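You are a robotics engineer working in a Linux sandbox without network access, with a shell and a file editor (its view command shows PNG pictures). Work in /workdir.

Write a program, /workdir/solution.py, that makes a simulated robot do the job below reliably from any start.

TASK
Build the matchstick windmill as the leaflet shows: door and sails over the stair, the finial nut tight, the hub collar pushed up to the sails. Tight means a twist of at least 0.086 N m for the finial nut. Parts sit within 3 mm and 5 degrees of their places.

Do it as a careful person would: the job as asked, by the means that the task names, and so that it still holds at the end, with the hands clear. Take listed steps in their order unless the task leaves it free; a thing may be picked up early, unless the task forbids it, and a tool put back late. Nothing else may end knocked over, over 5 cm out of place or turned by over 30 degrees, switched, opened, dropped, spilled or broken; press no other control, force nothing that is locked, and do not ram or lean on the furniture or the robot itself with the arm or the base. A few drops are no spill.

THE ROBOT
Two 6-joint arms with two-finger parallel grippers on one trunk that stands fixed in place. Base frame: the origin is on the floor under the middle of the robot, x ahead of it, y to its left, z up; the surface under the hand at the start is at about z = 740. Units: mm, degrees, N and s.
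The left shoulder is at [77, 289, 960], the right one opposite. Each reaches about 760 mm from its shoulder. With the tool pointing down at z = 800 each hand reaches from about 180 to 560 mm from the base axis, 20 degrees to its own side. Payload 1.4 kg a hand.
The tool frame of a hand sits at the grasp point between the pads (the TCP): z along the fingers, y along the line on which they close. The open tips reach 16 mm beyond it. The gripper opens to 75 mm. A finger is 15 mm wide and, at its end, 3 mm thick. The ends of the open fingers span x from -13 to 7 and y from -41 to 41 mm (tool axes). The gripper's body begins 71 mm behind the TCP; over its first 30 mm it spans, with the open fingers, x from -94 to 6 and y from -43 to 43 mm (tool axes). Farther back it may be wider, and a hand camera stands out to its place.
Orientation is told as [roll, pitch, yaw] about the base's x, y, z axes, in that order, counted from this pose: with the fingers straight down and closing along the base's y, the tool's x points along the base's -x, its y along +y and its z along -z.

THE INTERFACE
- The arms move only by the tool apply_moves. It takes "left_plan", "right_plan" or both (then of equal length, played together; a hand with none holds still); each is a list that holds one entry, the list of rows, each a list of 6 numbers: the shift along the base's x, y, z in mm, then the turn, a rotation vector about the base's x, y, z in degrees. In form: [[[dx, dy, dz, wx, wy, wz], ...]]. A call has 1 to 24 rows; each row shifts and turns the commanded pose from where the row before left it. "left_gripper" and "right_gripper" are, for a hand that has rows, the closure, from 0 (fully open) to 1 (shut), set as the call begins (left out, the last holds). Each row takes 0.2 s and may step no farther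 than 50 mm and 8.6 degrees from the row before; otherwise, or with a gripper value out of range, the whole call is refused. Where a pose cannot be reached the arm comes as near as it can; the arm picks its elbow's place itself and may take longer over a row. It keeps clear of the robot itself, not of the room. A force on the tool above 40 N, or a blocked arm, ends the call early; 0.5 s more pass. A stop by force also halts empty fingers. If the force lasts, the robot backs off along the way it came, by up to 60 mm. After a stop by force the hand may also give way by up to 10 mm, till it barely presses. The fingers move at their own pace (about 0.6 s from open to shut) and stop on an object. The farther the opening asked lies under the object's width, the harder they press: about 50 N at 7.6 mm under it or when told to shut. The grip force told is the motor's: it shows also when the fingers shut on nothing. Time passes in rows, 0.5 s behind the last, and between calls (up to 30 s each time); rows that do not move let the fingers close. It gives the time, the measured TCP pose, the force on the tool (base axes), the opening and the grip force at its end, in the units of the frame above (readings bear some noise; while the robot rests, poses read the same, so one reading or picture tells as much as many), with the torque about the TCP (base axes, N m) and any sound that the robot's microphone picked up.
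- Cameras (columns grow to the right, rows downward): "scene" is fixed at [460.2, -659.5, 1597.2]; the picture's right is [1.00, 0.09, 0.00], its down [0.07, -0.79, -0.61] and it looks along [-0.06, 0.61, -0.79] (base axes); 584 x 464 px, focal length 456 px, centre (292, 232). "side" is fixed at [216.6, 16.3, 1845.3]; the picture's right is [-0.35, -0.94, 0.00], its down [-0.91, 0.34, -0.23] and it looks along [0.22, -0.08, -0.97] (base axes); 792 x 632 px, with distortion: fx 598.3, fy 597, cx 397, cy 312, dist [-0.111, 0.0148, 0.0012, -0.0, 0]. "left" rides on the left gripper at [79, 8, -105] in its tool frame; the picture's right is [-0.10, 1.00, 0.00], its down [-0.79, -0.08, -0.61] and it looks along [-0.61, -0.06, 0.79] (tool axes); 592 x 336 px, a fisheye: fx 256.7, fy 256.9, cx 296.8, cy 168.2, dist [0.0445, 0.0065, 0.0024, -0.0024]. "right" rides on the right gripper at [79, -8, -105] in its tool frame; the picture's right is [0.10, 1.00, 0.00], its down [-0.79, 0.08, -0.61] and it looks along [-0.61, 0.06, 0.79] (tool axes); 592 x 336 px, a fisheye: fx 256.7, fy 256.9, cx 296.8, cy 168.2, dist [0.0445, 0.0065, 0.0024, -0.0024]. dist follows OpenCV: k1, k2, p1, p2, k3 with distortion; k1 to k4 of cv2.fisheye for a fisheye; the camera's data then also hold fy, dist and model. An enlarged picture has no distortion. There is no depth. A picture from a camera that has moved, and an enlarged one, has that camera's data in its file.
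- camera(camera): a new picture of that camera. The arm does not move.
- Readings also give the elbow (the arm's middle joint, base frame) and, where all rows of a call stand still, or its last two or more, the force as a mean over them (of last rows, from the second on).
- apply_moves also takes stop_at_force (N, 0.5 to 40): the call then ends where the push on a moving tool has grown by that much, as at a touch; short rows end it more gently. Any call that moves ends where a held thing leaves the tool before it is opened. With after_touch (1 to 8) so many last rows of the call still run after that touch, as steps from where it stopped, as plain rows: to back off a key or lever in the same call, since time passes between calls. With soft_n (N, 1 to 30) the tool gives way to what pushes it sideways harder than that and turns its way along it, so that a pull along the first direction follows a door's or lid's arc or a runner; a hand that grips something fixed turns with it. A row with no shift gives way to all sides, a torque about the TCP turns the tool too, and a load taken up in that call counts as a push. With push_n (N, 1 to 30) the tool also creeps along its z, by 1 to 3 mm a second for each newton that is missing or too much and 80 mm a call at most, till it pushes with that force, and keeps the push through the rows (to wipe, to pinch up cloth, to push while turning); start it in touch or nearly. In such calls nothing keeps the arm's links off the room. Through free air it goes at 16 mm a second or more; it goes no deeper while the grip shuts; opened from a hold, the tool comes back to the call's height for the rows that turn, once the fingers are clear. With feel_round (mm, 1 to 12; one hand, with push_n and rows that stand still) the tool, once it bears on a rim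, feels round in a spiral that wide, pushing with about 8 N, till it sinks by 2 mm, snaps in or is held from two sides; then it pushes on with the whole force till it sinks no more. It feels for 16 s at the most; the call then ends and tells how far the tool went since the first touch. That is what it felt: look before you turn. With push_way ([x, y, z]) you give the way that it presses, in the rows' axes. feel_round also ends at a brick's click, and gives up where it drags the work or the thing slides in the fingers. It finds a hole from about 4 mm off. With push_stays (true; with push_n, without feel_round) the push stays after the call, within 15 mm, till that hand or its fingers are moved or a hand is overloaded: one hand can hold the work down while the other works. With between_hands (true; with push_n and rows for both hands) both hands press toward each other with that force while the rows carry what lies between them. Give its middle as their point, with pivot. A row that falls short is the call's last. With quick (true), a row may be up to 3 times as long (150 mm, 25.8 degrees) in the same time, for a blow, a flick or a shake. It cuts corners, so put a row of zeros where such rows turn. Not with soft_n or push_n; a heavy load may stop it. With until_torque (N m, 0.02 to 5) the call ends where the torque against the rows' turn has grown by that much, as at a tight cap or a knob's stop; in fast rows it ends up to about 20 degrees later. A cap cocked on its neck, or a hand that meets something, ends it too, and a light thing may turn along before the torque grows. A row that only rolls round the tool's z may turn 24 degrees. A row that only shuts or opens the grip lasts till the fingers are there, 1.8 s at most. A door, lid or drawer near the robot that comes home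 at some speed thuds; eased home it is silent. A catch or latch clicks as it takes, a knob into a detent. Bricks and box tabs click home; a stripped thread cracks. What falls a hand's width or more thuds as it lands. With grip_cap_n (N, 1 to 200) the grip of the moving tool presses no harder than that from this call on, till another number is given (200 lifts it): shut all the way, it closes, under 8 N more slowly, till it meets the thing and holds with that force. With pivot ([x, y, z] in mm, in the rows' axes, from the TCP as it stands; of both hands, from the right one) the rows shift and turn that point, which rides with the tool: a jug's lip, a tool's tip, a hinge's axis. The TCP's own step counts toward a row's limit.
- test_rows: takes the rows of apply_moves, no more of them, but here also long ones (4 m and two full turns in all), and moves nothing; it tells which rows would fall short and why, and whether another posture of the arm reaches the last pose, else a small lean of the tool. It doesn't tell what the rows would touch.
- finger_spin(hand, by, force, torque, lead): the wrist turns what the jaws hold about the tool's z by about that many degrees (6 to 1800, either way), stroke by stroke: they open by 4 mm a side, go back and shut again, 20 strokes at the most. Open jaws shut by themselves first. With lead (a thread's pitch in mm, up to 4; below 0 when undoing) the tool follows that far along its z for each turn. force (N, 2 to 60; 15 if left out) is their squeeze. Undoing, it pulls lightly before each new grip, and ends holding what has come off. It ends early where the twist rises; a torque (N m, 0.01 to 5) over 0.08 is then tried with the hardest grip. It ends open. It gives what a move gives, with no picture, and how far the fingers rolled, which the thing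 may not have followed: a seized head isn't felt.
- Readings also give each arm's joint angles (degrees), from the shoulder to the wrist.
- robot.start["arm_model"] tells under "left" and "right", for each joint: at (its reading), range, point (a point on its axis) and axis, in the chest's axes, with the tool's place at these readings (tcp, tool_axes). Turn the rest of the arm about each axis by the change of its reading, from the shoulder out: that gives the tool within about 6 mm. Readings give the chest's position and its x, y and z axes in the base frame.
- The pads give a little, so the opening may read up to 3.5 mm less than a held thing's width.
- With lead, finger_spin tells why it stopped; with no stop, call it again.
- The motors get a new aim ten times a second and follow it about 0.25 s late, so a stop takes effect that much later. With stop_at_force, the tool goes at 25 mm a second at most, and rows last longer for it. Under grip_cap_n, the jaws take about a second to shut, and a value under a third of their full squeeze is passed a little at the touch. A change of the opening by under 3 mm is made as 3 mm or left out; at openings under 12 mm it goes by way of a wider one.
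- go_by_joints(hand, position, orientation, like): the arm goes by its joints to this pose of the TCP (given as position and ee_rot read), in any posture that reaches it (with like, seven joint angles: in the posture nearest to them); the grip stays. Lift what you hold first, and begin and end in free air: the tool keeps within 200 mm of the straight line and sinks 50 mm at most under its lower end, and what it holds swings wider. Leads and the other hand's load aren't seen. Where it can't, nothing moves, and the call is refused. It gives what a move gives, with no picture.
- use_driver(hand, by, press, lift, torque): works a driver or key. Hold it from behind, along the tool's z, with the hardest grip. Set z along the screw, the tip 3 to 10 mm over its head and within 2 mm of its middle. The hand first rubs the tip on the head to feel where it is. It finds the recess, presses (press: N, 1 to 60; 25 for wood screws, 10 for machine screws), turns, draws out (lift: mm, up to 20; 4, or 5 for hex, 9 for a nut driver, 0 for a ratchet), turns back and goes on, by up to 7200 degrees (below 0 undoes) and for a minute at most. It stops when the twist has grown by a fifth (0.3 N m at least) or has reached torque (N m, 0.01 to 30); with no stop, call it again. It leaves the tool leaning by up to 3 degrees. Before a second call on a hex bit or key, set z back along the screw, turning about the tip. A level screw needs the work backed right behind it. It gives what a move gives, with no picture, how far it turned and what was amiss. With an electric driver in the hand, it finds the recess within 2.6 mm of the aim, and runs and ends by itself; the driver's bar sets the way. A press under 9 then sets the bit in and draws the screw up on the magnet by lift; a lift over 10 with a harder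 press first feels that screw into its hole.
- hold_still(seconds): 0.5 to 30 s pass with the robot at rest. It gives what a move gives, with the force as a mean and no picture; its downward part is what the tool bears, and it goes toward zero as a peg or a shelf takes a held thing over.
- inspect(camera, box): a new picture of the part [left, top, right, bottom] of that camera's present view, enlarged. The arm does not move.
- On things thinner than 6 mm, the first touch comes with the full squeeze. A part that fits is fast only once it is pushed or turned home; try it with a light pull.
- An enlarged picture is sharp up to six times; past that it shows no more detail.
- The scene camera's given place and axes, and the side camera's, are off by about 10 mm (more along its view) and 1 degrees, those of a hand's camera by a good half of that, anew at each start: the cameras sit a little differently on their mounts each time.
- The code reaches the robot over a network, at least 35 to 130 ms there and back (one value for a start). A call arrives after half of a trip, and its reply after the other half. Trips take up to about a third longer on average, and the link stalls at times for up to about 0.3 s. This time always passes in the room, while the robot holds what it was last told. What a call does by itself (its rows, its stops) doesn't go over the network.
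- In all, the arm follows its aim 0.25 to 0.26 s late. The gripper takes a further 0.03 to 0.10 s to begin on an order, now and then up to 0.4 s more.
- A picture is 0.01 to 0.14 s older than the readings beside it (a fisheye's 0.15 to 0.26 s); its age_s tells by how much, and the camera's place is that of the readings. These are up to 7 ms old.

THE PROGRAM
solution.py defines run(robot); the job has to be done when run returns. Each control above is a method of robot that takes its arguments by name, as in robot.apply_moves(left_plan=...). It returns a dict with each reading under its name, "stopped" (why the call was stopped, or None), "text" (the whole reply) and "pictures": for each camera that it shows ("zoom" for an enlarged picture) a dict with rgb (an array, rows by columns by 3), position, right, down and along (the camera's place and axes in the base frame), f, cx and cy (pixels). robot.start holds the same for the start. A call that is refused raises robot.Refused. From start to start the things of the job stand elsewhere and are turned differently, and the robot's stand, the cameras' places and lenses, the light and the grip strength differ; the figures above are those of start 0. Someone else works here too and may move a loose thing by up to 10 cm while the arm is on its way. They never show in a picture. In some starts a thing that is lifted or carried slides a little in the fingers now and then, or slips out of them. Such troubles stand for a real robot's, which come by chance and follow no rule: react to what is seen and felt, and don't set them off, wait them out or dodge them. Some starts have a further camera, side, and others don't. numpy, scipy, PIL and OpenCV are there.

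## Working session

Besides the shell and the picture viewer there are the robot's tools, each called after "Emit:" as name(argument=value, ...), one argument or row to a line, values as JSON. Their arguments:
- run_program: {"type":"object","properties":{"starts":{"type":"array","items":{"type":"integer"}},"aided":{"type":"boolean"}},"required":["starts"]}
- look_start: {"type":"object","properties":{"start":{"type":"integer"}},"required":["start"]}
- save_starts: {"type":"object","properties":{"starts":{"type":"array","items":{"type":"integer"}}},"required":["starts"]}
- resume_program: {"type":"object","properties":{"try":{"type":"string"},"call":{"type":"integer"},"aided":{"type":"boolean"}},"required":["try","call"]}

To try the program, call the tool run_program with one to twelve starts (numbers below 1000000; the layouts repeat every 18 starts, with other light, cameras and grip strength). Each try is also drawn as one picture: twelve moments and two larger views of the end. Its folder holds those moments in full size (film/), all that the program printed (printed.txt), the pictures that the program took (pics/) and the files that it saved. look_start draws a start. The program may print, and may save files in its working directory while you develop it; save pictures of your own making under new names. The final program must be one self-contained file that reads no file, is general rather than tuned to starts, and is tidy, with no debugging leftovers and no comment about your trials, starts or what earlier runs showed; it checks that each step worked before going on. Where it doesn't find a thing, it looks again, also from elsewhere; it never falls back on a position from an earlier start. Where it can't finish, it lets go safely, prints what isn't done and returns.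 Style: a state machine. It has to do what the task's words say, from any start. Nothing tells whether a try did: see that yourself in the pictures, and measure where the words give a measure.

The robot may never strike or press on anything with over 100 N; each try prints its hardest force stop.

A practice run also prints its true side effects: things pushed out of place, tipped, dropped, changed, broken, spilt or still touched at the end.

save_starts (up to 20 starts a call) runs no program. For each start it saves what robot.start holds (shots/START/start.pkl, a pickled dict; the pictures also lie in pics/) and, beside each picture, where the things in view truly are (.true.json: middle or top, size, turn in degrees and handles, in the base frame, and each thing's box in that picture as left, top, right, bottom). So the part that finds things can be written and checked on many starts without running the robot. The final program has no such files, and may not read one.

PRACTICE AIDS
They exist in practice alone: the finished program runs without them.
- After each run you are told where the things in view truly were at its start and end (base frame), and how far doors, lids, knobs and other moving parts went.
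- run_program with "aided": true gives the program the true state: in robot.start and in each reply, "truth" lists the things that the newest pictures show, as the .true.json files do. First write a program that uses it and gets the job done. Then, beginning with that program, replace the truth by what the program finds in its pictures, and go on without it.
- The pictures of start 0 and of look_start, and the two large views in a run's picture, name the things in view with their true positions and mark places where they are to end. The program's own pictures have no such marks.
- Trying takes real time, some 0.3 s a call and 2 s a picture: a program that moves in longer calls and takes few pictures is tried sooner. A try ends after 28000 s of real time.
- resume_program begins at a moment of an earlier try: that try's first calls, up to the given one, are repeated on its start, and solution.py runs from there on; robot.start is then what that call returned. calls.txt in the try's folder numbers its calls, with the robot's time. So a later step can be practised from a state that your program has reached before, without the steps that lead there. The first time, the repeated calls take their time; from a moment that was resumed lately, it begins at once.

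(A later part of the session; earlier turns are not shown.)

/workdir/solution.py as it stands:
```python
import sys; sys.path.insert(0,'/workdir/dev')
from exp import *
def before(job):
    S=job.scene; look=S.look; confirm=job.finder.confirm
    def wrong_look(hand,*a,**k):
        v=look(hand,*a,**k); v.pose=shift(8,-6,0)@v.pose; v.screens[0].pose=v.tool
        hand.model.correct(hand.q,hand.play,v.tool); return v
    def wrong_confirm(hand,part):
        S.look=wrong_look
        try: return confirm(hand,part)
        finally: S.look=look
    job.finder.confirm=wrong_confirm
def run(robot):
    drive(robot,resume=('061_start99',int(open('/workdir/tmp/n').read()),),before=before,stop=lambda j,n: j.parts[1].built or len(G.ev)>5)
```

```bash
cd /workdir && cat runs/064_start99/log.txt | cut -c1-200 | head -50; cat dev/exp.py | head -120; grep -n "def look" -A32 src/j_*.py; grep -n "confirm" src/*.py
```

```text
50 == locate stair 47s
50 == make_room stair 47s
50 == plan stair 47s
50  plan L cost 10.5 w 24 open 40 40 lean 10 q [23. 47. 83. 42. 94. 18.]
50 == take stair 47s
55  confirm [-0.1 -1.0 0.0|0.0 -0.0 -0.2] s0.05 c0.3 cam 0.80/74
55  seen stair [ 28.5 294.1   6.5] up [-0.0, 0.0, 1.0] s0.91 c2.3 lead 9.9 n1
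55 == locate stair 57s
55 == make_room stair 57s
55 == plan stair 57s
55  plan L cost 10.2 w 24 open 40 40 lean 10 q [23. 47. 83. 42. 94. 18.]
55 == take stair 57s
58  confirm [-0.1 -1.2 0.0|0.0 -0.0 -0.2] s0.06 c0.3 cam 0.80/63
58  seen stair [ 36.4 288.    6.5] up [-0.0, -0.0, 1.0] s0.89 c2.2 lead 8.6 n1
58 == locate stair 60s
58 == make_room stair 60s
58 == plan stair 60s
58  plan L cost 10.1 w 24 open 40 40 lean 10 q [23. 47. 83. 42. 94. 18.]
58 == take stair 60s
61  slip [ 0. 10.  0.]
61  confirm [-0.2 -1.2 0.0|0.0 -0.0 -0.2] s0.05 c0.3 cam 0.74/64
61  seen stair [ 44.1 282.2   6.6] up [-0.0, -0.0, 1.0] s0.91 c2.2 lead 9.3 n1
61 == locate stair 63s
61 == make_room stair 63s
61 == plan stair 63s
61  plan L cost 11.4 w 24 open 40 40 lean 0 q [21. 57. 66. 59. 90. 17.]
61 == take stair 63s
65  slip [-20.  20.   0.]
65  confirm [-0.1 -0.4 0.0|0.0 0.0 0.3] s0.10 c-1.4 cam 0.74/54
65  seen stair [ 28.3 293.8   6.6] up [-0.0, -0.0, 1.0] s0.79 c2.3 lead 6.5 n1
65 == locate stair 67s
65 == make_room stair 67s
65 == plan stair 67s
65  plan L cost 10.2 w 24 open 40 40 lean 10 q [23. 47. 83. 42. 94. 18.]
65 == take stair 67s
68  slip [-10.   0.   0.]
69  slip [-10.   0.   0.]
69  confirm [-0.6 0.3 -0.0|0.0 -0.0 0.4] s0.83 c2.2 cam 0.76/75
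71  missed [0.3 -1.7 3.2|0.4 -0.1 -0.0]
72  closed 23.0 24
74  slip [-10.   0.   0.]
74  load [-0.1 0.2 -1.7|0.1 0.3 0.2] s0.54 c2.3 n5 cam 0.70/97
74 == plan stair 79s
74  plan L cost 0.4 w 24 open None 40 lean 10 q [23. 46. 83. 43. 94. 18.]
74 == present stair 79s
80  joint own [-0.5 -0.1 0.4|-0.1 -0.0 -0.1] 0.69 par [0.0 0.0 -0.0|-0.0 -0.0 -0.0] 0.92 hand [-0.3 -0.1 -0.2|0.0 -0.0 0.0] 0.75 
80  load [-0.5 -0.1 0.4|-0.1 0.0 -0.2] s0.70 c2.4 n1 cam 0.96/316 0.82/203
80  joint own [-0.0 -0.1 0.0|-0.1 -0.0 -0.1] 0.70 par [0.0 0.0 -0.0|-0.0 -0.0 -0.0] 0.92 hand [-0.3 -0.1 -0.2|0.0 -0.0 0.0] 0.76 
80   rel [0.9 -0.5 14.4|-0.0 -0.2 0.0]
80 == join stair 94s
import sys,os,pickle,time,re,builtins,traceback; sys.path[:0]=[os.environ.get('SRC','/workdir/src'),'/workdir/dev']
from n_job import *
import truth as TR
np.set_printoptions(precision=1, suppress=True, linewidth=170)
def fmt(g): return '[%.1f %.1f %.1f|%.1f %.1f %.1f]'%(*g[:3],*(g[3:]/DEG))
KNOWN=re.compile(r'^(t:|left_|right_|chest |(left|right) joints allow|stops so far)')
class G: offline=False; rec=None; log=None; job=None; t0=time.time(); stop=None; pics=True; last=None; ev=[]
def w(*a):
    if G.log is None: G.log=open('log.txt','w',buffering=1) if '/runs/' in os.getcwd() else sys.stdout
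    print(G.rec.n if G.rec else '',*a,file=G.log)
class Rec:
    def __init__(s,robot,n=0): s.robot=robot; s.n=n; s.start=robot.start; s.Refused=robot.Refused; G.rec=s
    def __getattr__(s,name):
        f=getattr(s.robot,name)
        def call(**k):
            r=f(**k); s.n+=1; s.last=r
            if not G.offline:
                os.makedirs('r',exist_ok=True); d=dict(r); d['pictures']={c:dict(p,rgb=cv2.imencode('.png',np.asarray(p['rgb']),[16,1])[1]) for c,p in r.get('pictures',{}).items()}
                pickle.dump((name,k,d),open('r/%04d.pkl'%s.n,'wb'))
                if name=='apply_moves':
                    h='left' if 'left_plan' in k else 'right'; F=np.array(r[h+'_ft_force'])
                    if norm(F)>14: w('  <force>',h,F)
            x=[l for l in r['text'].split('\n') if l.strip() and not KNOWN.match(l)]
            if name not in('inspect','camera') and (x or r['stopped']): w('  <%s> %s'%(name,' '.join(x)[:170]))
            return r
        return call
def overlay(view,bodies,others,name):
    if not G.pics or not G.rec: return
    im=view.rgb.copy(); e=Edges(view,bodies,list(others)+view.screens)
    for u in view.project(e.points): cv2.circle(im,tuple((u*8).round().astype(int)),5,(0,255,255),-1,cv2.LINE_AA,3)
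    o='/workdir/tmp/o' if G.offline else 'o'; os.makedirs(o,exist_ok=True); cv2.imwrite(o+'/%04d_%s.jpg'%(G.rec.n,name),im[::-1,::-1,::-1],[1,80])
def cams(V): return 'cam '+' '.join('%.2f/%d'%(v.fit.share,v.fit.count) for v in V)
class Done(Exception): pass
def snapshot(job):
    S=job.scene; P=job.parts
    H=[{k:v for k,v in h.__dict__.items() if k not in('robot','load','lens','reply')} for h in S.hands]
    L=[h.load and (P.index(h.load.part),h.load.grasp,h.load.pose) for h in S.hands]
    R=[{k:v for k,v in h.reply.items() if k!='pictures'} for h in S.hands]; m=job.move
    d=dict(H=H,L=L,R=R,lens=[h.lens for h in S.hands],board=S.board.pose,ground=S.ground.pose,P=[(p.pose,p.built,p.in_holder,p.last_place,p.handled) for p in P],done=job.done,n=G.rec.n,part=job.part and P.index(job.part),
           move=m and (S.hands.index(m.hand),m.grasp,(m.pick_opening,m.leave_opening),m.source,m.target,m.final))
    return d
def save(job,tag):
    d=snapshot(job); os.makedirs('ck',exist_ok=True)
    if not os.path.exists('ck/lens.pkl'): pickle.dump(d['lens'],open('ck/lens.pkl','wb'))
    del d['lens']; pickle.dump(d,open('ck/%04d_%s.pkl'%(G.rec.n,tag),'wb'))
class Fake:
    Refused=KeyError
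    def __init__(s): s.start=pickle.load(open('/workdir/shots/0/start.pkl','rb'))
def load(run,n,robot=None,tag='*'):
    import glob; f=sorted(glob.glob(f'/workdir/runs/{run}/ck/{n:04d}_{tag}.pkl'),key=os.path.getmtime)[0]; d=pickle.load(open(f,'rb')); lens=pickle.load(open(f'/workdir/runs/{run}/ck/lens.pkl','rb'))
    job=Job(Fake()); restore(job,d,lens,robot)
    return job,getattr(job,f.split('_')[-1][:-4].replace('-','_'),None)
def restore(job,d,lens,robot):
    S=job.scene; P=job.parts; rec=robot and Rec(robot,d['n']); S.robot=rec or S.robot; G.job=job
    for h,x,l,r,le in zip(S.hands,d['H'],d['L'],d['R'],lens):
        h.__dict__.update(x); h.robot=rec; h.reply=r; h.lens=le; h.load=l and Load(P[l[0]],l[1],l[2])
    S.set_board(d['board']); S.ground.pose=d['ground']; job.done=d['done']; job.part=None if d['part'] is None else P[d['part']]
    if 'survey' in job.done: S.keep_out=[S.surroundings]
    for p,x in zip(P,d['P']):
        p.pose,p.built,p.in_holder,p.last_place=x[:4]; p.handled=x[4] if len(x)>4 else p.built; p.in_holder=p.in_holder and p.pose is not None
        if p.handled: p.holder=None
    m=d['move']; job.move=m and Move(*([] if 'src_041' in os.environ.get('SRC','') else [job.part]),S.hands[m[0]],*m[1:])
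def note(kind,*a):
    S=G.job and G.job.scene
    if kind=='state':
        job,st=a; G.job=job; n=st.__name__
        if n!='choose':
            w('==',n,job.part.name if job.part else '','%.0fs'%(time.time()-G.t0)); G.last=n
            if G.rec and not G.offline: save(job,n.replace('_','-'))
        if G.stop and G.stop(job,n): raise Done
    elif kind=='trouble':
        isinstance(a[0],(ValueError,IndexError)) and print('BUG',traceback.format_exception(a[0])[-2:])
        tb=traceback.extract_tb(a[0].__traceback__); w('!!',a[0],'<'.join(t.name for t in tb[::-1][:5])); G.ev.append('%d %s: %s'%(G.rec.n,G.last,str(a[0])[:70]))
    elif kind=='seen':
        p,s=a; w(' seen',p.name,(p.centre-S.board.pose[:3,3]) if S else '','up',p.pose[2,:3].round(2).tolist(),'s%.2f c%.1f lead %.1f n%d'%(s.share,s.colour,s.lead,len(s.evidence)))
        if S: overlay(s.evidence[0].view,[p],S.bodies([p]),'seen_'+p.name[:4])
    elif kind=='confirm':
        p,s=a; w(' confirm',fmt(gap(p.pose,s.pose)),'s%.2f c%.1f'%(s.share,s.colour),cams([s.evidence[0].view])); overlay(s.evidence[0].view,[Body(p.shape,s.pose)],S.bodies([p]),'confirm_'+p.name[:4])
    elif kind=='load':
        p,s,at,n=a; w(' load',fmt(gap(at,s.pose)),'s%.2f c%.1f n%d'%(s.share,s.colour,n),cams([e.view for e in s.evidence]))
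        for k,e in enumerate(s.evidence): overlay(e.view,[Body(p.shape,s.pose)],S.bodies([p]),'load%d_'%k+p.name[:4])
    elif kind=='joint':
        p,at,F,V=a; H=[h for h in F if isinstance(h,Hand)]; f,g=F[p],F[p.parent]
        w(' joint own',fmt(gap(at,f.pose)),'%.2f'%f.share,'par',fmt(gap(p.parent.pose,g.pose)),'%.2f'%g.share,*['hand %s %.2f'%(fmt(gap(h.tool,F[h].pose)),F[h].share) for h in H],' '.join('%.1f'%F[b].share for b in F if b not in (p,p.parent,*H)))
        B=[Body(b.gripper().shape if b in H else b.shape,x.pose) for b,x in F.items()]
        for k,v in enumerate(V):
            v=copy.copy(v); v.screens=[s for s in v.screens if s.shape not in [b.shape for b in B]]; overlay(v,B,S.standing(list(F)),'joint%d_'%k+p.name[:4])
    elif kind=='measured':
        p,st=a; R=p.parent.pose[:3,:3]; off=(apply(p.pose,p.mouth)-apply(p.skew()@p.goal(p.gate),p.mouth))@(p.skew()[:3,:3]@R); w('  rel%s'%('*' if st else ''),fmt(np.r_[off,gap(p.skew()@p.goal(),p.pose)[3:]]))
    elif kind=='mill':
        B,F,V=a; w(' mill',' '.join('%s %.1f/%.1f(%.1f)'%(p.name[:3],norm(apply(p.place(),p.shape.centre)-apply(f.pose,p.shape.centre)),p.apart(p.place(),f.pose)[1],f.share) for p,f in zip(B,F)),cams(V))
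        for k,v in enumerate(V): overlay(v,[Body(p.shape,f.pose) for p,f in zip(B,F)],S.standing(B),'mill%d'%k)
    elif kind=='plan':
        pl,m=a; T=m.target@m.grasp.tool; w(' plan',''.join('LR'[h] for _,h,_ in pl.legs),'cost %.1f'%pl.cost,'w',m.grasp.width,'open',m.pick_opening,m.leave_opening,'lean %.0f'%(np.arccos(-T[2,2])/DEG),'q',(m.hand.model.joints(T)/DEG).round())
    elif kind=='bymill': a[0].expected and w(' bymill %.2f/%d'%(a[0].share,a[0].count),fmt(a[1]))
    elif kind=='missed': w(' missed',fmt(a[0]))
    elif kind=='seat': w(' seat %.1f aside %.1f abs'%a[1:],fmt(gap(a[0].place(),a[0].pose)))
    else: w(' '+kind,*[round(float(x),1) if isinstance(x,(float,np.floating)) else x for x in a])
builtins.note=note
def start_no(): return int(re.search(r'start(\d+)',os.getcwd()).group(1))
def seed(S,i):
    T=TR.things(i); B=TR.board_of(T); Q=TR.poses(T,B,S.parts); off=S.board.pose@inv(shift(*B,752))
    for p in S.parts: p.pose=off@Q[p.name] if p.name in Q else None
def drive(robot,resume=None,stop=None,before=None):
    G.stop=stop
    try:
        if resume: job,state=load(*resume,robot)
        else: job=Job(Rec(robot)); state=None
        G.job=job
        if before: state=before(job) or state
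        job.run(state)
    except Done: print('stopped at',G.last,job.part and job.part.name)
    except Exception: t=traceback.format_exc(); w(t); print(''.join(t.splitlines(True)[-5:]))
    print('calls',G.rec.n,'%.0fs'%(time.time()-G.t0))
class Replay:
    Refused=KeyError
    def __init__(s,run,n): s.run=run; s.n=n; s.start=None
    def __getattr__(s,name):
        def call(**k):
            s.n+=1; f=f'/workdir/runs/{s.run}/r/{s.n:04d}.pkl'
src/k_find.py:387:    def confirm(self, hand, part):
src/k_find.py:392:        note('confirm', part, sighting)  #dev
src/l_work.py:58:        self.finder.confirm(hand, part)
src/l_work.py:96:            self.finder.confirm(hand, part)
```

```bash
cd /workdir && cat dev/stub.py; echo ----; cat runs/063_start137/printed.txt | cut -c1-160 | tail -40; sed -n 335,371p src/k_find.py; sed -n 40,110p src/l_work.py
```

```text
import sys; sys.path.insert(0,'/workdir/dev')
from exp import *
def run(robot):
    drive(robot,stop=lambda j,n: n=='recover' and len(G.ev)>15)
----
not done: the hub collar is not on
        scene, options = self.scene, []
        for hand in scene.hands:
            tools, sights = scene.viewpoints(hand, part.centre, (230, 300, 380))
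            ways = unit(sights)
            costs = (4 * (ways @ part.sighting.sights().T).max(1) + norm(sights) / 300 + 3 * (ways[:, 2] + 0.6) ** 2
                     + 20 * np.maximum(ways[:, 2] + 0.4, 0) + 20 * np.maximum(0.75 - part.along_bore(ways), 0))
            options.append((np.sort(costs)[:8].mean() if len(costs) else np.inf, hand, tools, costs))
        for _, hand, tools, costs in sorted(options, key=lambda option: option[0]):
            with contextlib.suppress(NoWay):
                scene.park(scene.other(hand))
                scene.go_to_best(hand, tools, costs, apply(part.pose, part.skin.samples[:12]), [part])
                return scene.look(hand, part.centre, part.shape.radius + 35)
        raise NoWay(f"no camera gets a view of the {part.name}")

    def sight_again(self, part, evidence):
        """A sighting of a part where it is known to lie, or None."""
        kept = (self.sight_resting if part.tilt(part.pose) < 2 * DEG else self.sight_leaning)(part, part.pose, evidence)
        best = self.best_of(part, [kept] + self.rivals(part, kept))
        return best if best.good or best.sharp else None

    def examine(self, part):
        """Looks at a part from further directions until it is clear how it lies."""
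        missed = False
        for _ in range(3):
            if not self.is_clear(part):
                new = self.evidence(self.view_from_elsewhere(part), part)
                stayed = new.weigh(part.skin, part.pose[None])[0, 0] > 0
                evidence = [new] + part.sighting.evidence[:4 * stayed]
                sighting = self.identify(part, evidence, part.centre) or stayed and self.sight_again(part, evidence)
                if sighting:
                    self.record(part, sighting)
                elif missed:
                    raise Missing(part)
                else:
                    missed = True
                    self.scene.poor_eyes.append(new.view.pose[:3, 3])

        """Goes in from the stand-off and closes the fingers on a part."""
        hand = move.hand
        self.reach_in(hand, tool)
        missed = gap(np.eye(4), inv(hand.tool) @ tool)
        note('missed', missed)  #dev
        if norm(missed[:3]) > BLOCKED:
            hand.back_off(BACK_OFF - norm(missed[:3]))
            raise Trouble(f"something keeps the fingers from the {part.name}")
        self.close_on(hand, part, move.grasp.width)
        hand.load = Load(part, move.grasp, small_motion(missed * [1, 0, 1, 0, 1, 0]) @ inv(move.grasp.tool))
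        part.holder, part.sighting, part.doubted, part.in_holder, part.handled = None, None, None, False, True

    def take(self, part, move):
        """Grips a part and lifts it."""
        scene, hand = self.scene, move.hand
        skew = inv(part.pose) @ move.source
        scene.park(scene.other(hand))
        scene.travel(hand, move.source @ move.grasp.tool @ shift(0, 0, -BACK_OFF), move.pick_opening)
        self.finder.confirm(hand, part)
        self.grip(part, move, part.pose @ skew @ move.grasp.tool)
        hand.glide(part.lift(part.pose) @ hand.tool)
        part.pose = hand.tool @ hand.load.pose
        self.check_load(hand)

    def come_to_seat(self, part, move):
        """Stands off a part that is on its way to its seat, with the other camera watching."""
        scene, hand = self.scene, move.hand
        scene.park(scene.other(hand))
        scene.travel(hand, part.pose @ move.grasp.tool @ shift(0, 0, -BACK_OFF), move.pick_opening)
        points = apply(np.array([part.goal(), part.pose]), part.skin.samples[:10]).reshape(-1, 3)
        scene.watch(scene.other(hand), points, [part, part.parent], [part.goal() @ move.grasp.tool])
        if self.check_seat(part, hand) is None:
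            raise Missing(part)

    def check_load(self, hand):
        """Refines how a part sits in the hand, if the hand's own camera shows it well enough."""
        part = hand.load.part
        centre = apply(hand.tool @ hand.load.pose, part.shape.centre)
        with contextlib.suppress(Unseen):
            self.finder.sight_load(hand, [self.scene.look(hand, centre, part.shape.radius + 25)])

    def let_go(self, hand, opening):
        hand.grip(opening)
        hand.load = None
        hand.back_off(BACK_OFF)

    def set_down(self, move):
        """Leaves the held part on the mat."""
        hand, part = move.hand, move.hand.load.part
        self.scene.travel(hand, shift(LIFT * Z) @ move.target @ inv(hand.load.pose))
        self.check_load(hand)
        hand.glide(shift(8 * Z) @ move.target @ inv(hand.load.pose))
        hand.glide(shift(-1.5 * Z) @ move.target @ inv(hand.load.pose), 3)
        part.pose = self.finder.settle(part, (hand.tool @ hand.load.pose)[None])[0][0]
        self.let_go(hand, move.leave_opening)
        with contextlib.suppress(Elsewhere, Missing):
            self.finder.confirm(hand, part)

    def put_away(self, hand):
        """Leaves the held part at a free place on the mat, or else as low as there is room right under the hand."""
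        part = hand.load.part
        with contextlib.suppress(NoWay):
            return self.set_down(Planner(self.scene, part).to_mat())
        tools = shift(np.outer(np.arange(0, -300, -3), Z)) @ hand.tool
        rooms = self.scene.room(hand, tools, carried=shape_balls(part.shape, hand.load.pose), enough=4)
        free = (rooms > min(0, rooms[0] - 1)) & (slack(hand.model.joints(tools)) > 2)
        hand.glide(tools[max(np.cumprod(free).sum() - 1, 0)], 3)
        part.pose = hand.tool @ hand.load.pose
        part.forget()
        self.let_go(hand, hand.opening + 12)
```

```bash
cd /workdir && cp dev/stub.py solution.py && rm -rf tmp/src_065 && cp -r src tmp/src_065
```

```text
(no output)
```

Emit:
run_program(
  starts=[137,155,173],
)

```text
start 137: the program ran to its end; ended at 2152 s after 1077 calls; force stops 0; side effects: none; picture: runs/065_start137/film.png
truly, at the start (base frame, mm): door tier middle [497.0, 390.0, 772.0], turned -151.0 degrees; wide tier middle [355.0, 206.0, 772.0], turned -162.0 degrees; mill gallery middle [315.0, 429.0, 765.0], turned 24.0 degrees; medium tier middle [430.0, 591.0, 772.0], turned 26.0 degrees; narrow tier middle [597.0, 499.0, 772.0], turned -130.0 degrees; door stair middle [363.0, 294.0, 758.0], turned 45.0 degrees; mill head middle [489.0, 113.0, 781.0], turned -35.0 degrees; mill roof middle [319.0, -198.0, 759.0], turned 39.0 degrees; tail vane middle [543.0, -135.0, 778.0], turned -90.0 degrees; wind shaft middle [400.0, 90.0, 760.0], turned -90.0 degrees; sail arm middle [529.0, -35.0, 764.0], turned 24.0 degrees; sail arm middle [374.0, -45.0, 818.0], turned -10.0 degrees; hub collar middle [374.0, -140.0, 763.0], turned -90.0 degrees; finial nut middle [675.0, -82.0, 748.0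], turned 175.0 degrees; rubbing cork middle [319.0, -332.0, 771.0], turned -90.0 degrees; burnisher middle [389.0, -332.0, 779.0], turned -90.0 degrees
truly, at the end (base frame, mm): door tier middle [499.0, 230.0, 784.0], turned -90.0 degrees; wide tier middle [499.0, 231.0, 814.0], turned 0.0 degrees; mill gallery middle [499.0, 230.0, 838.0], turned -2.0 degrees; medium tier middle [499.0, 231.0, 862.0], turned -1.0 degrees; narrow tier middle [499.0, 231.0, 892.0], turned 179.0 degrees; door stair middle [451.0, 230.0, 770.0], turned -91.0 degrees; mill head middle [507.0, 231.0, 931.0], turned -90.0 degrees; mill roof middle [499.0, 231.0, 939.0], turned 178.0 degrees; tail vane middle [542.0, 231.0, 941.0], turned -90.0 degrees; wind shaft middle [456.0, 231.0, 916.0], turned -90.0 degrees; sail arm middle [450.0, 231.0, 915.0], turned -90.0 degrees; sail arm middle [443.0, 231.0, 915.0], turned 0.0 degrees; hub collar middle [433.0, 231.0, 914.0], turned 180.0 degrees; finial nut middle [500.0, 231.0, 962.0], turned 121.0 degrees; rubbing cork middle [319.0, -332.0, 771.0], turned -90.0 degrees; wax tin middle [319.0, -412.0, 760.0], turned -90.0 degrees
setback: the blue sail is not seen in the hand
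the windmill is built
calls 1077 2964s

start 155: the program ran to its end; ended at 1682 s after 858 calls; force stops 0; side effects: none; picture: runs/065_start155/film.png
truly, at the start (base frame, mm): door tier middle [497.0, 390.0, 772.0], turned -151.0 degrees; wide tier middle [355.0, 206.0, 772.0], turned -162.0 degrees; mill gallery middle [315.0, 429.0, 765.0], turned 24.0 degrees; medium tier middle [430.0, 591.0, 772.0], turned 26.0 degrees; narrow tier middle [597.0, 499.0, 772.0], turned -130.0 degrees; door stair middle [363.0, 294.0, 758.0], turned 45.0 degrees; mill head middle [489.0, 113.0, 781.0], turned -35.0 degrees; mill roof middle [319.0, -198.0, 759.0], turned 39.0 degrees; tail vane middle [543.0, -135.0, 778.0], turned -90.0 degrees; wind shaft middle [400.0, 90.0, 760.0], turned -90.0 degrees; sail arm middle [529.0, -35.0, 764.0], turned 24.0 degrees; sail arm middle [374.0, -45.0, 818.0], turned -10.0 degrees; hub collar middle [374.0, -140.0, 763.0], turned -90.0 degrees; finial nut middle [675.0, -82.0, 748.0], turned 175.0 degrees; rubbing cork middle [319.0, -332.0, 771.0], turned -90.0 degrees; burnisher middle [389.0, -332.0, 779.0], turned -90.0 degrees
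truly, at the end (base frame, mm): door tier middle [499.0, 230.0, 784.0], turned -92.0 degrees; wide tier middle [499.0, 230.0, 814.0], turned 1.0 degrees; mill gallery middle [499.0, 230.0, 838.0], turned -177.0 degrees; medium tier middle [499.0, 230.0, 862.0], turned 3.0 degrees; narrow tier middle [500.0, 230.0, 892.0], turned -179.0 degrees; door stair middle [451.0, 231.0, 770.0], turned -91.0 degrees; mill head middle [507.0, 230.0, 931.0], turned -89.0 degrees; mill roof middle [500.0, 230.0, 939.0], turned -178.0 degrees; tail vane middle [542.0, 231.0, 941.0], turned -89.0 degrees; wind shaft middle [456.0, 229.0, 916.0], turned -89.0 degrees; sail arm middle [450.0, 230.0, 915.0], turned -90.0 degrees; sail arm middle [443.0, 230.0, 915.0], turned 1.0 degrees; hub collar middle [433.0, 229.0, 914.0], turned -179.0 degrees; finial nut middle [500.0, 230.0, 962.0], turned 149.0 degrees; rubbing cork middle [319.0, -332.0, 771.0], turned -90.0 degrees; wax tin middle [319.0, -412.0, 760.0], turned -90.0 degrees
the windmill is built
calls 858 2251s

start 173: the program ran to its end; ended at 1866 s after 907 calls; force stops 0; side effects: none; picture: runs/065_start173/film.png
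truly, at the start (base frame, mm): door tier middle [497.0, 390.0, 772.0], turned -151.0 degrees; wide tier middle [355.0, 206.0, 772.0], turned -162.0 degrees; mill gallery middle [315.0, 429.0, 765.0], turned 24.0 degrees; medium tier middle [430.0, 591.0, 772.0], turned 26.0 degrees; narrow tier middle [597.0, 499.0, 772.0], turned -130.0 degrees; door stair middle [363.0, 294.0, 758.0], turned 45.0 degrees; mill head middle [489.0, 113.0, 781.0], turned -35.0 degrees; mill roof middle [319.0, -198.0, 759.0], turned 39.0 degrees; tail vane middle [543.0, -135.0, 778.0], turned -90.0 degrees; wind shaft middle [400.0, 90.0, 760.0], turned -90.0 degrees; sail arm middle [529.0, -35.0, 764.0], turned 24.0 degrees; sail arm middle [374.0, -45.0, 818.0], turned -10.0 degrees; hub collar middle [374.0, -140.0, 763.0], turned -90.0 degrees; finial nut middle [675.0, -82.0, 748.0], turned 175.0 degrees; rubbing cork middle [319.0, -332.0, 771.0], turned -90.0 degrees; burnisher middle [389.0, -332.0, 779.0], turned -90.0 degrees
truly, at the end (base frame, mm): door tier middle [499.0, 230.0, 784.0], turned -93.0 degrees; wide tier middle [499.0, 230.0, 814.0], turned -1.0 degrees; mill gallery middle [499.0, 230.0, 838.0], turned 2.0 degrees; medium tier middle [499.0, 230.0, 862.0], turned 0.0 degrees; narrow tier middle [499.0, 230.0, 892.0], turned -179.0 degrees; door stair middle [451.0, 230.0, 770.0], turned -91.0 degrees; mill head middle [507.0, 230.0, 931.0], turned -90.0 degrees; mill roof middle [499.0, 230.0, 939.0], turned -179.0 degrees; tail vane middle [542.0, 230.0, 941.0], turned -90.0 degrees; wind shaft middle [456.0, 230.0, 916.0], turned -90.0 degrees; sail arm middle [449.0, 230.0, 915.0], turned -92.0 degrees; sail arm middle [442.0, 230.0, 915.0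], turned 0.0 degrees; hub collar middle [433.0, 230.0, 914.0], turned 180.0 degrees; finial nut middle [500.0, 230.0, 962.0], turned 149.0 degrees; rubbing cork middle [319.0, -332.0, 771.0], turned -90.0 degrees; wax tin middle [319.0, -412.0, 760.0], turned -90.0 degrees
the windmill is built
calls 907 2371s
```

```bash
cd /workdir; for s in 137 155 173; do echo "## $s"; grep -n "reconciled\|!!" runs/065_start$s/log.txt; done; awk '/== locate hub collar/{f=1} f' runs/065_start137/log.txt | cut -c1-170 | head -70
```

```text
## 137
663:929 !! the blue sail is not seen in the hand sight_load<measure<enter<<genexpr><join
716:1003  reconciled [ 9.9 -2.8 -0. ]
## 155
## 173
979 == locate hub collar 2732s
983  seen hub collar [ -89.6 -370.8   11. ] up [-0.0, 1.0, -0.0] s0.86 c1.4 lead 1.8 n1
986  seen hub collar [ -89.1 -369.8   11.1] up [-0.0, 1.0, -0.0] s0.62 c0.8 lead 3.3 n2
986 == make_room hub collar 2748s
986 == plan hub collar 2748s
986  plan R cost 14.0 w 22 open 38 38 lean 90 q [ 53.  53. 102. -69.  63. -92.]
986 == take hub collar 2749s
992  confirm [-0.4 0.4 -0.0|-0.0 -0.0 0.2] s0.14 c-0.7 cam 0.65/34
992  seen hub collar [ -98.2 -368.8   11. ] up [-0.0, 1.0, -0.0] s0.85 c1.3 lead 0.1 n1
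992 == locate hub collar 2760s
997  seen hub collar [ -88.8 -371.8   11. ] up [0.0, 1.0, 0.0] s0.93 c1.4 lead 2.8 n1
997 == make_room hub collar 2769s
997 == plan hub collar 2769s
997  plan R cost 14.0 w 22 open 38 38 lean 90 q [ 53.  53. 102. -69.  63. -92.]
997 == take hub collar 2770s
1003  confirm [-0.0 1.1 0.0|-0.0 -0.0 -0.1] s0.14 c-1.0 cam 0.69/37
1003  reconciled [ 9.9 -2.8 -0. ]
1004  missed [-0.3 -1.1 0.7|0.4 0.4 0.1]
1005  closed 21.1 22
1007  load [-0.3 0.0 -0.9|0.1 -1.0 0.0] s0.85 c1.0 n1 cam 0.75/54
1007 == plan hub collar 2788s
1007  plan R cost 11.1 w 22 open None 38 lean 90 q [ 53.  53. 103. -70.  64. -92.]
1007 == present hub collar 2788s
1013  bymill 0.61/207 [0.1 1.0 -0.0|0.1 0.0 0.0]
1015  joint own [1.5 -2.4 -0.3|0.2 -0.3 0.9] 0.71 par [0.2 0.0 -0.1|-0.1 0.1 0.0] 0.75 hand [1.0 -2.0 -0.5|0.2 -0.4 -0.0] 0.57 0.9 0.6 0.8 0.9 0.7 0.6
1015  load [0.6 -0.2 0.0|-0.1 0.1 0.4] s0.78 c0.2 n1 cam 0.58/147 0.31/5
1015  joint own [0.1 -0.3 0.1|0.0 -0.1 0.8] 0.75 par [0.2 -0.0 -0.0|-0.0 0.1 -0.0] 0.75 hand [1.0 -2.1 -0.4|0.3 -0.5 0.0] 0.58 0.9 0.5 0.8 0.8 0.7 0.6
1015   rel [-8.9 -2.7 3.4|2.8 0.9 1.5]
1015 == join hub collar 2809s
1018  joint own [0.2 -1.3 -1.9|0.1 0.1 0.2] 0.80 par [-0.1 0.4 0.2|0.0 0.1 0.1] 0.74 hand [0.3 -0.8 -2.0|0.1 0.1 -0.1] 0.59 1.0 0.8 0.8 1.0 0.7 0.7
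1018   rel [-5.8 -1.6 -7.1|-0.2 0.3 0.1]
1033  peck 4.2 [-0.6 -0.1  0. ]
1035  joint own [2.3 0.5 -0.1|-0.2 0.2 -1.0] 0.67 par [1.5 0.3 0.7|-0.3 0.4 1.1] 0.92 hand [2.1 0.7 -0.1|-0.2 0.1 0.0] 0.58 1.0 0.6 0.8 0.8 0.7 0.6
1035   rel* [5.1 -0.7 0.9|1.2 -0.9 -2.8]
1035  entered 5.1 1.2
1038  joint own [1.3 0.9 1.3|-0.2 -0.0 -0.6] 0.69 par [-0.3 0.6 0.0|0.4 2.2 -0.4] 0.61 hand [0.1 0.4 0.2|-0.6 0.2 -0.1] 0.53 0.6 0.6 0.9 1.0 0.7 0.6
1038   rel* [11.3 0.5 1.2|1.5 -0.6 0.7]
1038  push 4.9 0.7 [-3.7 -2.8  1.4]
1041  joint own [0.4 0.4 0.3|-0.3 -0.0 -0.2] 0.67 par [-0.2 1.0 0.2|0.4 1.9 -0.4] 0.63 hand [0.4 0.7 0.4|-0.3 -0.0 0.2] 0.53 0.8 0.6 0.9 1.0 0.7 0.6
1041   rel* [11.3 0.7 1.3|1.9 -1.0 1.1]
1041  push 5.0 1.1 [-0.2  0.3  0.6]
1041 == let_go hub collar 2881s
1045  bymill 0.50/229 [-0.4 0.2 0.2|-0.8 1.2 0.7]
1046  joint own [0.1 1.5 -1.9|-0.1 -2.6 -3.1] 0.90 par [1.0 0.6 0.2|0.1 -0.7 -0.4] 0.67 1.0 0.4 0.8 0.9 0.7 0.6
1046  seat 5.7 aside 1.1 abs [-4.0 3.6 -2.7|-0.0 -3.2 -3.7]
1046 == nudge hub collar 2896s
1054  joint own [-0.7 0.3 -2.1|-0.2 -1.7 -3.1] 0.86 par [-0.4 -0.7 -0.5|-0.0 -0.0 -0.6] 0.91 0.9 0.0 0.0 0.4 0.7 0.6
1054  seat 6.1 aside 1.4 abs [-4.8 3.6 -3.6|-0.0 -2.9 -4.0]
1062  joint own [-0.2 -1.4 -1.5|-0.1 -1.2 2.0] 0.77 par [0.2 -0.1 -0.1|0.1 0.2 1.0] 0.92 1.0 0.0 0.0 0.5 0.7 0.6
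1062  seat 0.5 aside 1.4 abs [1.0 1.8 -3.4|0.1 -2.4 0.4]
1063 == accept hub collar 2930s
1063 == inspect hub collar 2930s
1069  mill sta 0.6/1.6(0.8) doo 0.8/0.4(0.8) wid 0.8/0.2(0.9) gal 0.6/1.5(0.7) med 0.7/1.7(1.0) nar 0.8/1.6(1.0) hea 1.1/1.0(0.8) roo 1.6/2.1(0.8) fin 1.3/4.6(0.7) tai 1.
1069  yaws [-0.  -0.2 -1.5 -1.7 -1.5 -0.5] [[1.1 0.8 1.  1.2 1.3 1.3 1.1]]
1074  joint own [0.4 -0.5 -2.0|0.1 -2.4 -0.2] 0.90 par [-0.0 0.2 0.2|0.0 -0.0 0.1] 0.79 1.0 0.9 0.0 0.8 0.7 0.7
1074  seat -0.4 aside 2.0 abs [0.5 1.5 -2.9|0.1 -3.1 -0.9]
1074 == finish hub collar 2958s
```

View /workdir/runs/065_start137/film.png

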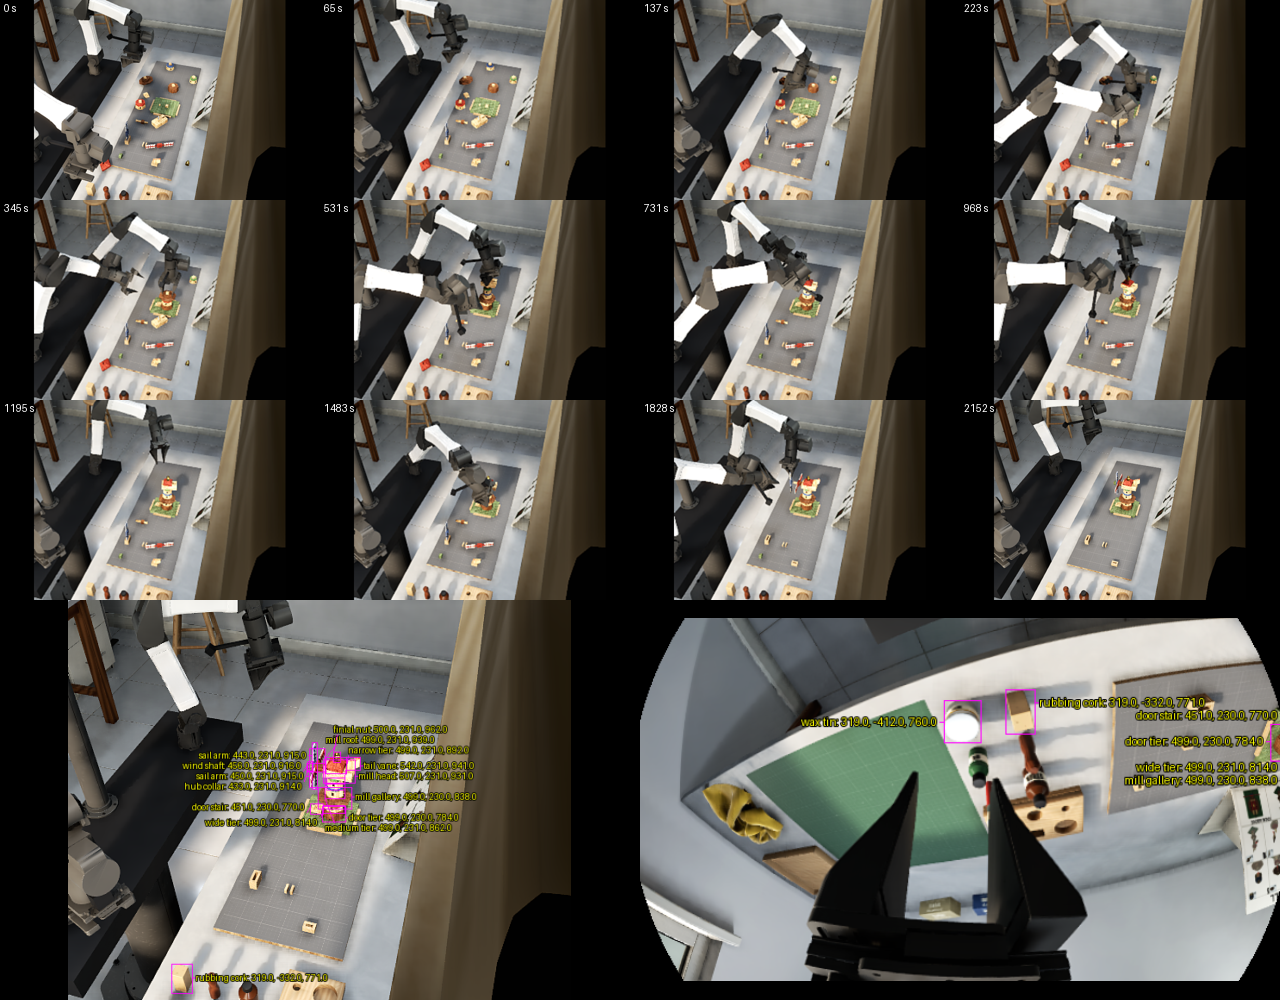

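```bash
cd /workdir && export OMP_NUM_THREADS=1 OPENBLAS_NUM_THREADS=1 && python3 build.py solution.py && wc -l solution.py && python3 -m pyflakes solution.py 2>&1 | head; awk 'length>120' solution.py | wc -l; grep -n "#dev\|note(\|open(\|pickle\|truth" solution.py | head; diff runs/063_start137/solution.py solution.py; cp solution.py tmp/final_066.py; ls runs | sed 's/.*start//' | sort -n | uniq | tr '\n' ' '; cat tmp/chk.py
```

```text
unused names: []
unused members: []
long lines: 0 lines 3573
3573 solution.py
python3.13: No module named pyflakes
0
1828c1828
<         self.sighting, self.last_place, self.shunned = None, None, []
---
>         self.sighting, self.doubted, self.last_place, self.shunned = None, None, None, []
2663a2664,2677
>     def reconcile(self, hand, part, found):
>         """Deals with a part that a hand's camera shows away from its known pose.
> 
>         The first time, the part is taken to have moved. If other views have put it back since, it is the hand
>         that is not where it was thought to be.
>         """
>         off, doubted = part.centre - apply(found.pose, part.shape.centre), part.doubted
>         if doubted is None or norm(off) > 25 or np.greater(part.apart(doubted, part.pose), (4, 10)).any():
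>             part.doubted = part.pose
>             self.record(part, found)
>             raise Elsewhere(f"the {part.name} lies otherwise than was thought")
>         part.doubted = None
>         hand.model.correct(hand.q, hand.play, shift(off) @ found.evidence[0].view.tool)
> 
2679,2680c2693
<                 self.record(part, found)
<                 raise Elsewhere(f"the {part.name} lies otherwise than was thought")
---
>                 return self.reconcile(hand, part, found)
2764c2777
<         part.holder, part.sighting, part.in_holder, part.handled = None, None, False, True
---
>         part.holder, part.sighting, part.doubted, part.in_holder, part.handled = None, None, None, False, True
3410a3424,3425
>             if self.carries[self.part] > CARRIES_ALLOWED / 4:
>                 raise
0 1 2 3 5 6 7 8 10 11 13 14 16 17 18 19 20 21 22 23 24 26 27 28 32 35 36 37 38 39 40 41 42 43 44 45 46 47 48 49 50 51 52 53 54 55 56 57 58 59 60 61 62 63 64 65 67 68 70 71 75 78 79 81 82 85 86 88 89 90 93 96 97 99 100 106 111 120 121 122 123 124 125 126 127 128 129 130 131 132 133 134 135 136 137 138 139 155 173 import numpy as np
names="door wide gallery medium narrow stair head roof vane shaft red blue collar nut".split()
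nom=np.array([(0,784),(0,814),(0,838),(0,862),(0,892),(-48,770),(7.5,931),(0,939),(42.5,941),(-43.5,916),(-49.5,915),(-56.5,915),(-66,914),(0,962)])
E={120:((499,130),"499 131 784 -90;500 131 814 2;500 131 838 -178;500 131 862 1;501 132 892 1;451 130 770 -90;508 132 931 -91;501 131 939 178;543 132 941 -91;457 132 916 -90;451 132 915 90;444 132 915 0;434 132 914 90;501 132 962 0"),
121:((449,80),"449 80 784 -92;449 80 814 0;449 81 838 -90;450 81 862 0;450 81 892 89;401 81 770 -90;458 81 931 -91;450 81 939 89;492 81 941 -91;406 81 916 -90;400 82 915 90;393 82 915 0;384 81 914 90;450 81 962 0"),
122:((399,180),"399 179 784 -90;399 179 814 -91;399 179 838 -91;399 179 862 -91;399 179 892 -1;351 180 770 -90;407 179 931 -91;400 179 939 179;442 179 941 -91;356 180 916 -90;350 180 915 -90;343 180 915 -1;333 179 914 -90;400 179 962 0"),
123:((499,130),"499 130 784 -88;499 130 814 -88;500 129 838 -179;500 129 862 1;500 129 892 -89;451 130 770 -91;508 128 931 -90;501 128 939 -91;543 128 941 -90;457 129 916 -91;450 129 915 -91;443 129 915 -1;434 130 914 89;501 128 962 0"),
124:((449,80),"449 80 784 -89;450 80 814 91;450 79 838 -179;450 79 862 1;451 79 892 -90;401 81 770 -90;458 80 931 -90;451 79 939 -1;493 79 941 -90;407 79 916 -90;401 80 915 90;394 80 915 0;385 79 914 -90;451 80 962 0"),
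125:((499,30),"499 30 784 -89;500 29 814 -179;500 29 838 0;500 29 862 -1;501 30 892 89;451 30 770 -91;508 30 931 -91;501 30 939 90;543 29 941 -91;457 31 916 -93;451 32 915 -93;444 32 915 -2;434 32 914 -93;501 30 962 0"),
126:((499,30),"499 30 784 -92;499 30 814 -90;499 30 838 1;500 30 862 1;500 31 892 180;451 31 770 -91;508 31 931 -90;500 31 939 92;542 31 941 -90;457 31 916 -91;451 31 915 -90;444 31 915 0;434 32 914 -90;500 31 962 0"),
127:((499,30),"499 30 784 -92;499 30 814 0;499 30 838 -179;499 29 862 -179;499 29 892 1;451 30 770 -90;507 29 931 -88;500 29 939 4;542 30 941 -88;456 29 916 -90;450 29 915 90;443 29 915 1;433 29 914 -179;500 29 962 0"),
128:((399,80),"399 80 784 -91;399 80 814 91;399 80 838 2;399 80 862 2;400 80 892 -88;351 81 770 -91;407 80 931 -89;400 80 939 -87;442 81 941 -89;356 79 916 -90;350 79 915 -90;343 80 915 0;334 79 914 90;400 80 962 0"),
129:((399,180),"399 180 784 -92;399 180 814 90;399 180 838 -179;400 180 862 -89;400 180 892 1;351 181 770 -90;408 180 931 -89;401 180 939 90;442 180 941 -89;356 179 916 -90;350 179 915 90;343 179 915 1;334 180 914 1;400 180 962 0")}
for s,(T,t) in E.items():
    a=np.array([r.split() for r in t.split(';')],float)
    d=np.linalg.norm(a[:,:3]-np.c_[T[0]+nom[:,0],[T[1]]*14,nom[:,1]],axis=1); y=np.abs((a[:,3]+45)%90-45)
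    print(s,'worst %.1f mm (%s), %d deg (%s); collar-blue %d (9.5 when touching)'%(d.max(),names[d.argmax()],y.max(),names[y.argmax()],a[11,0]-a[12,0]))
```

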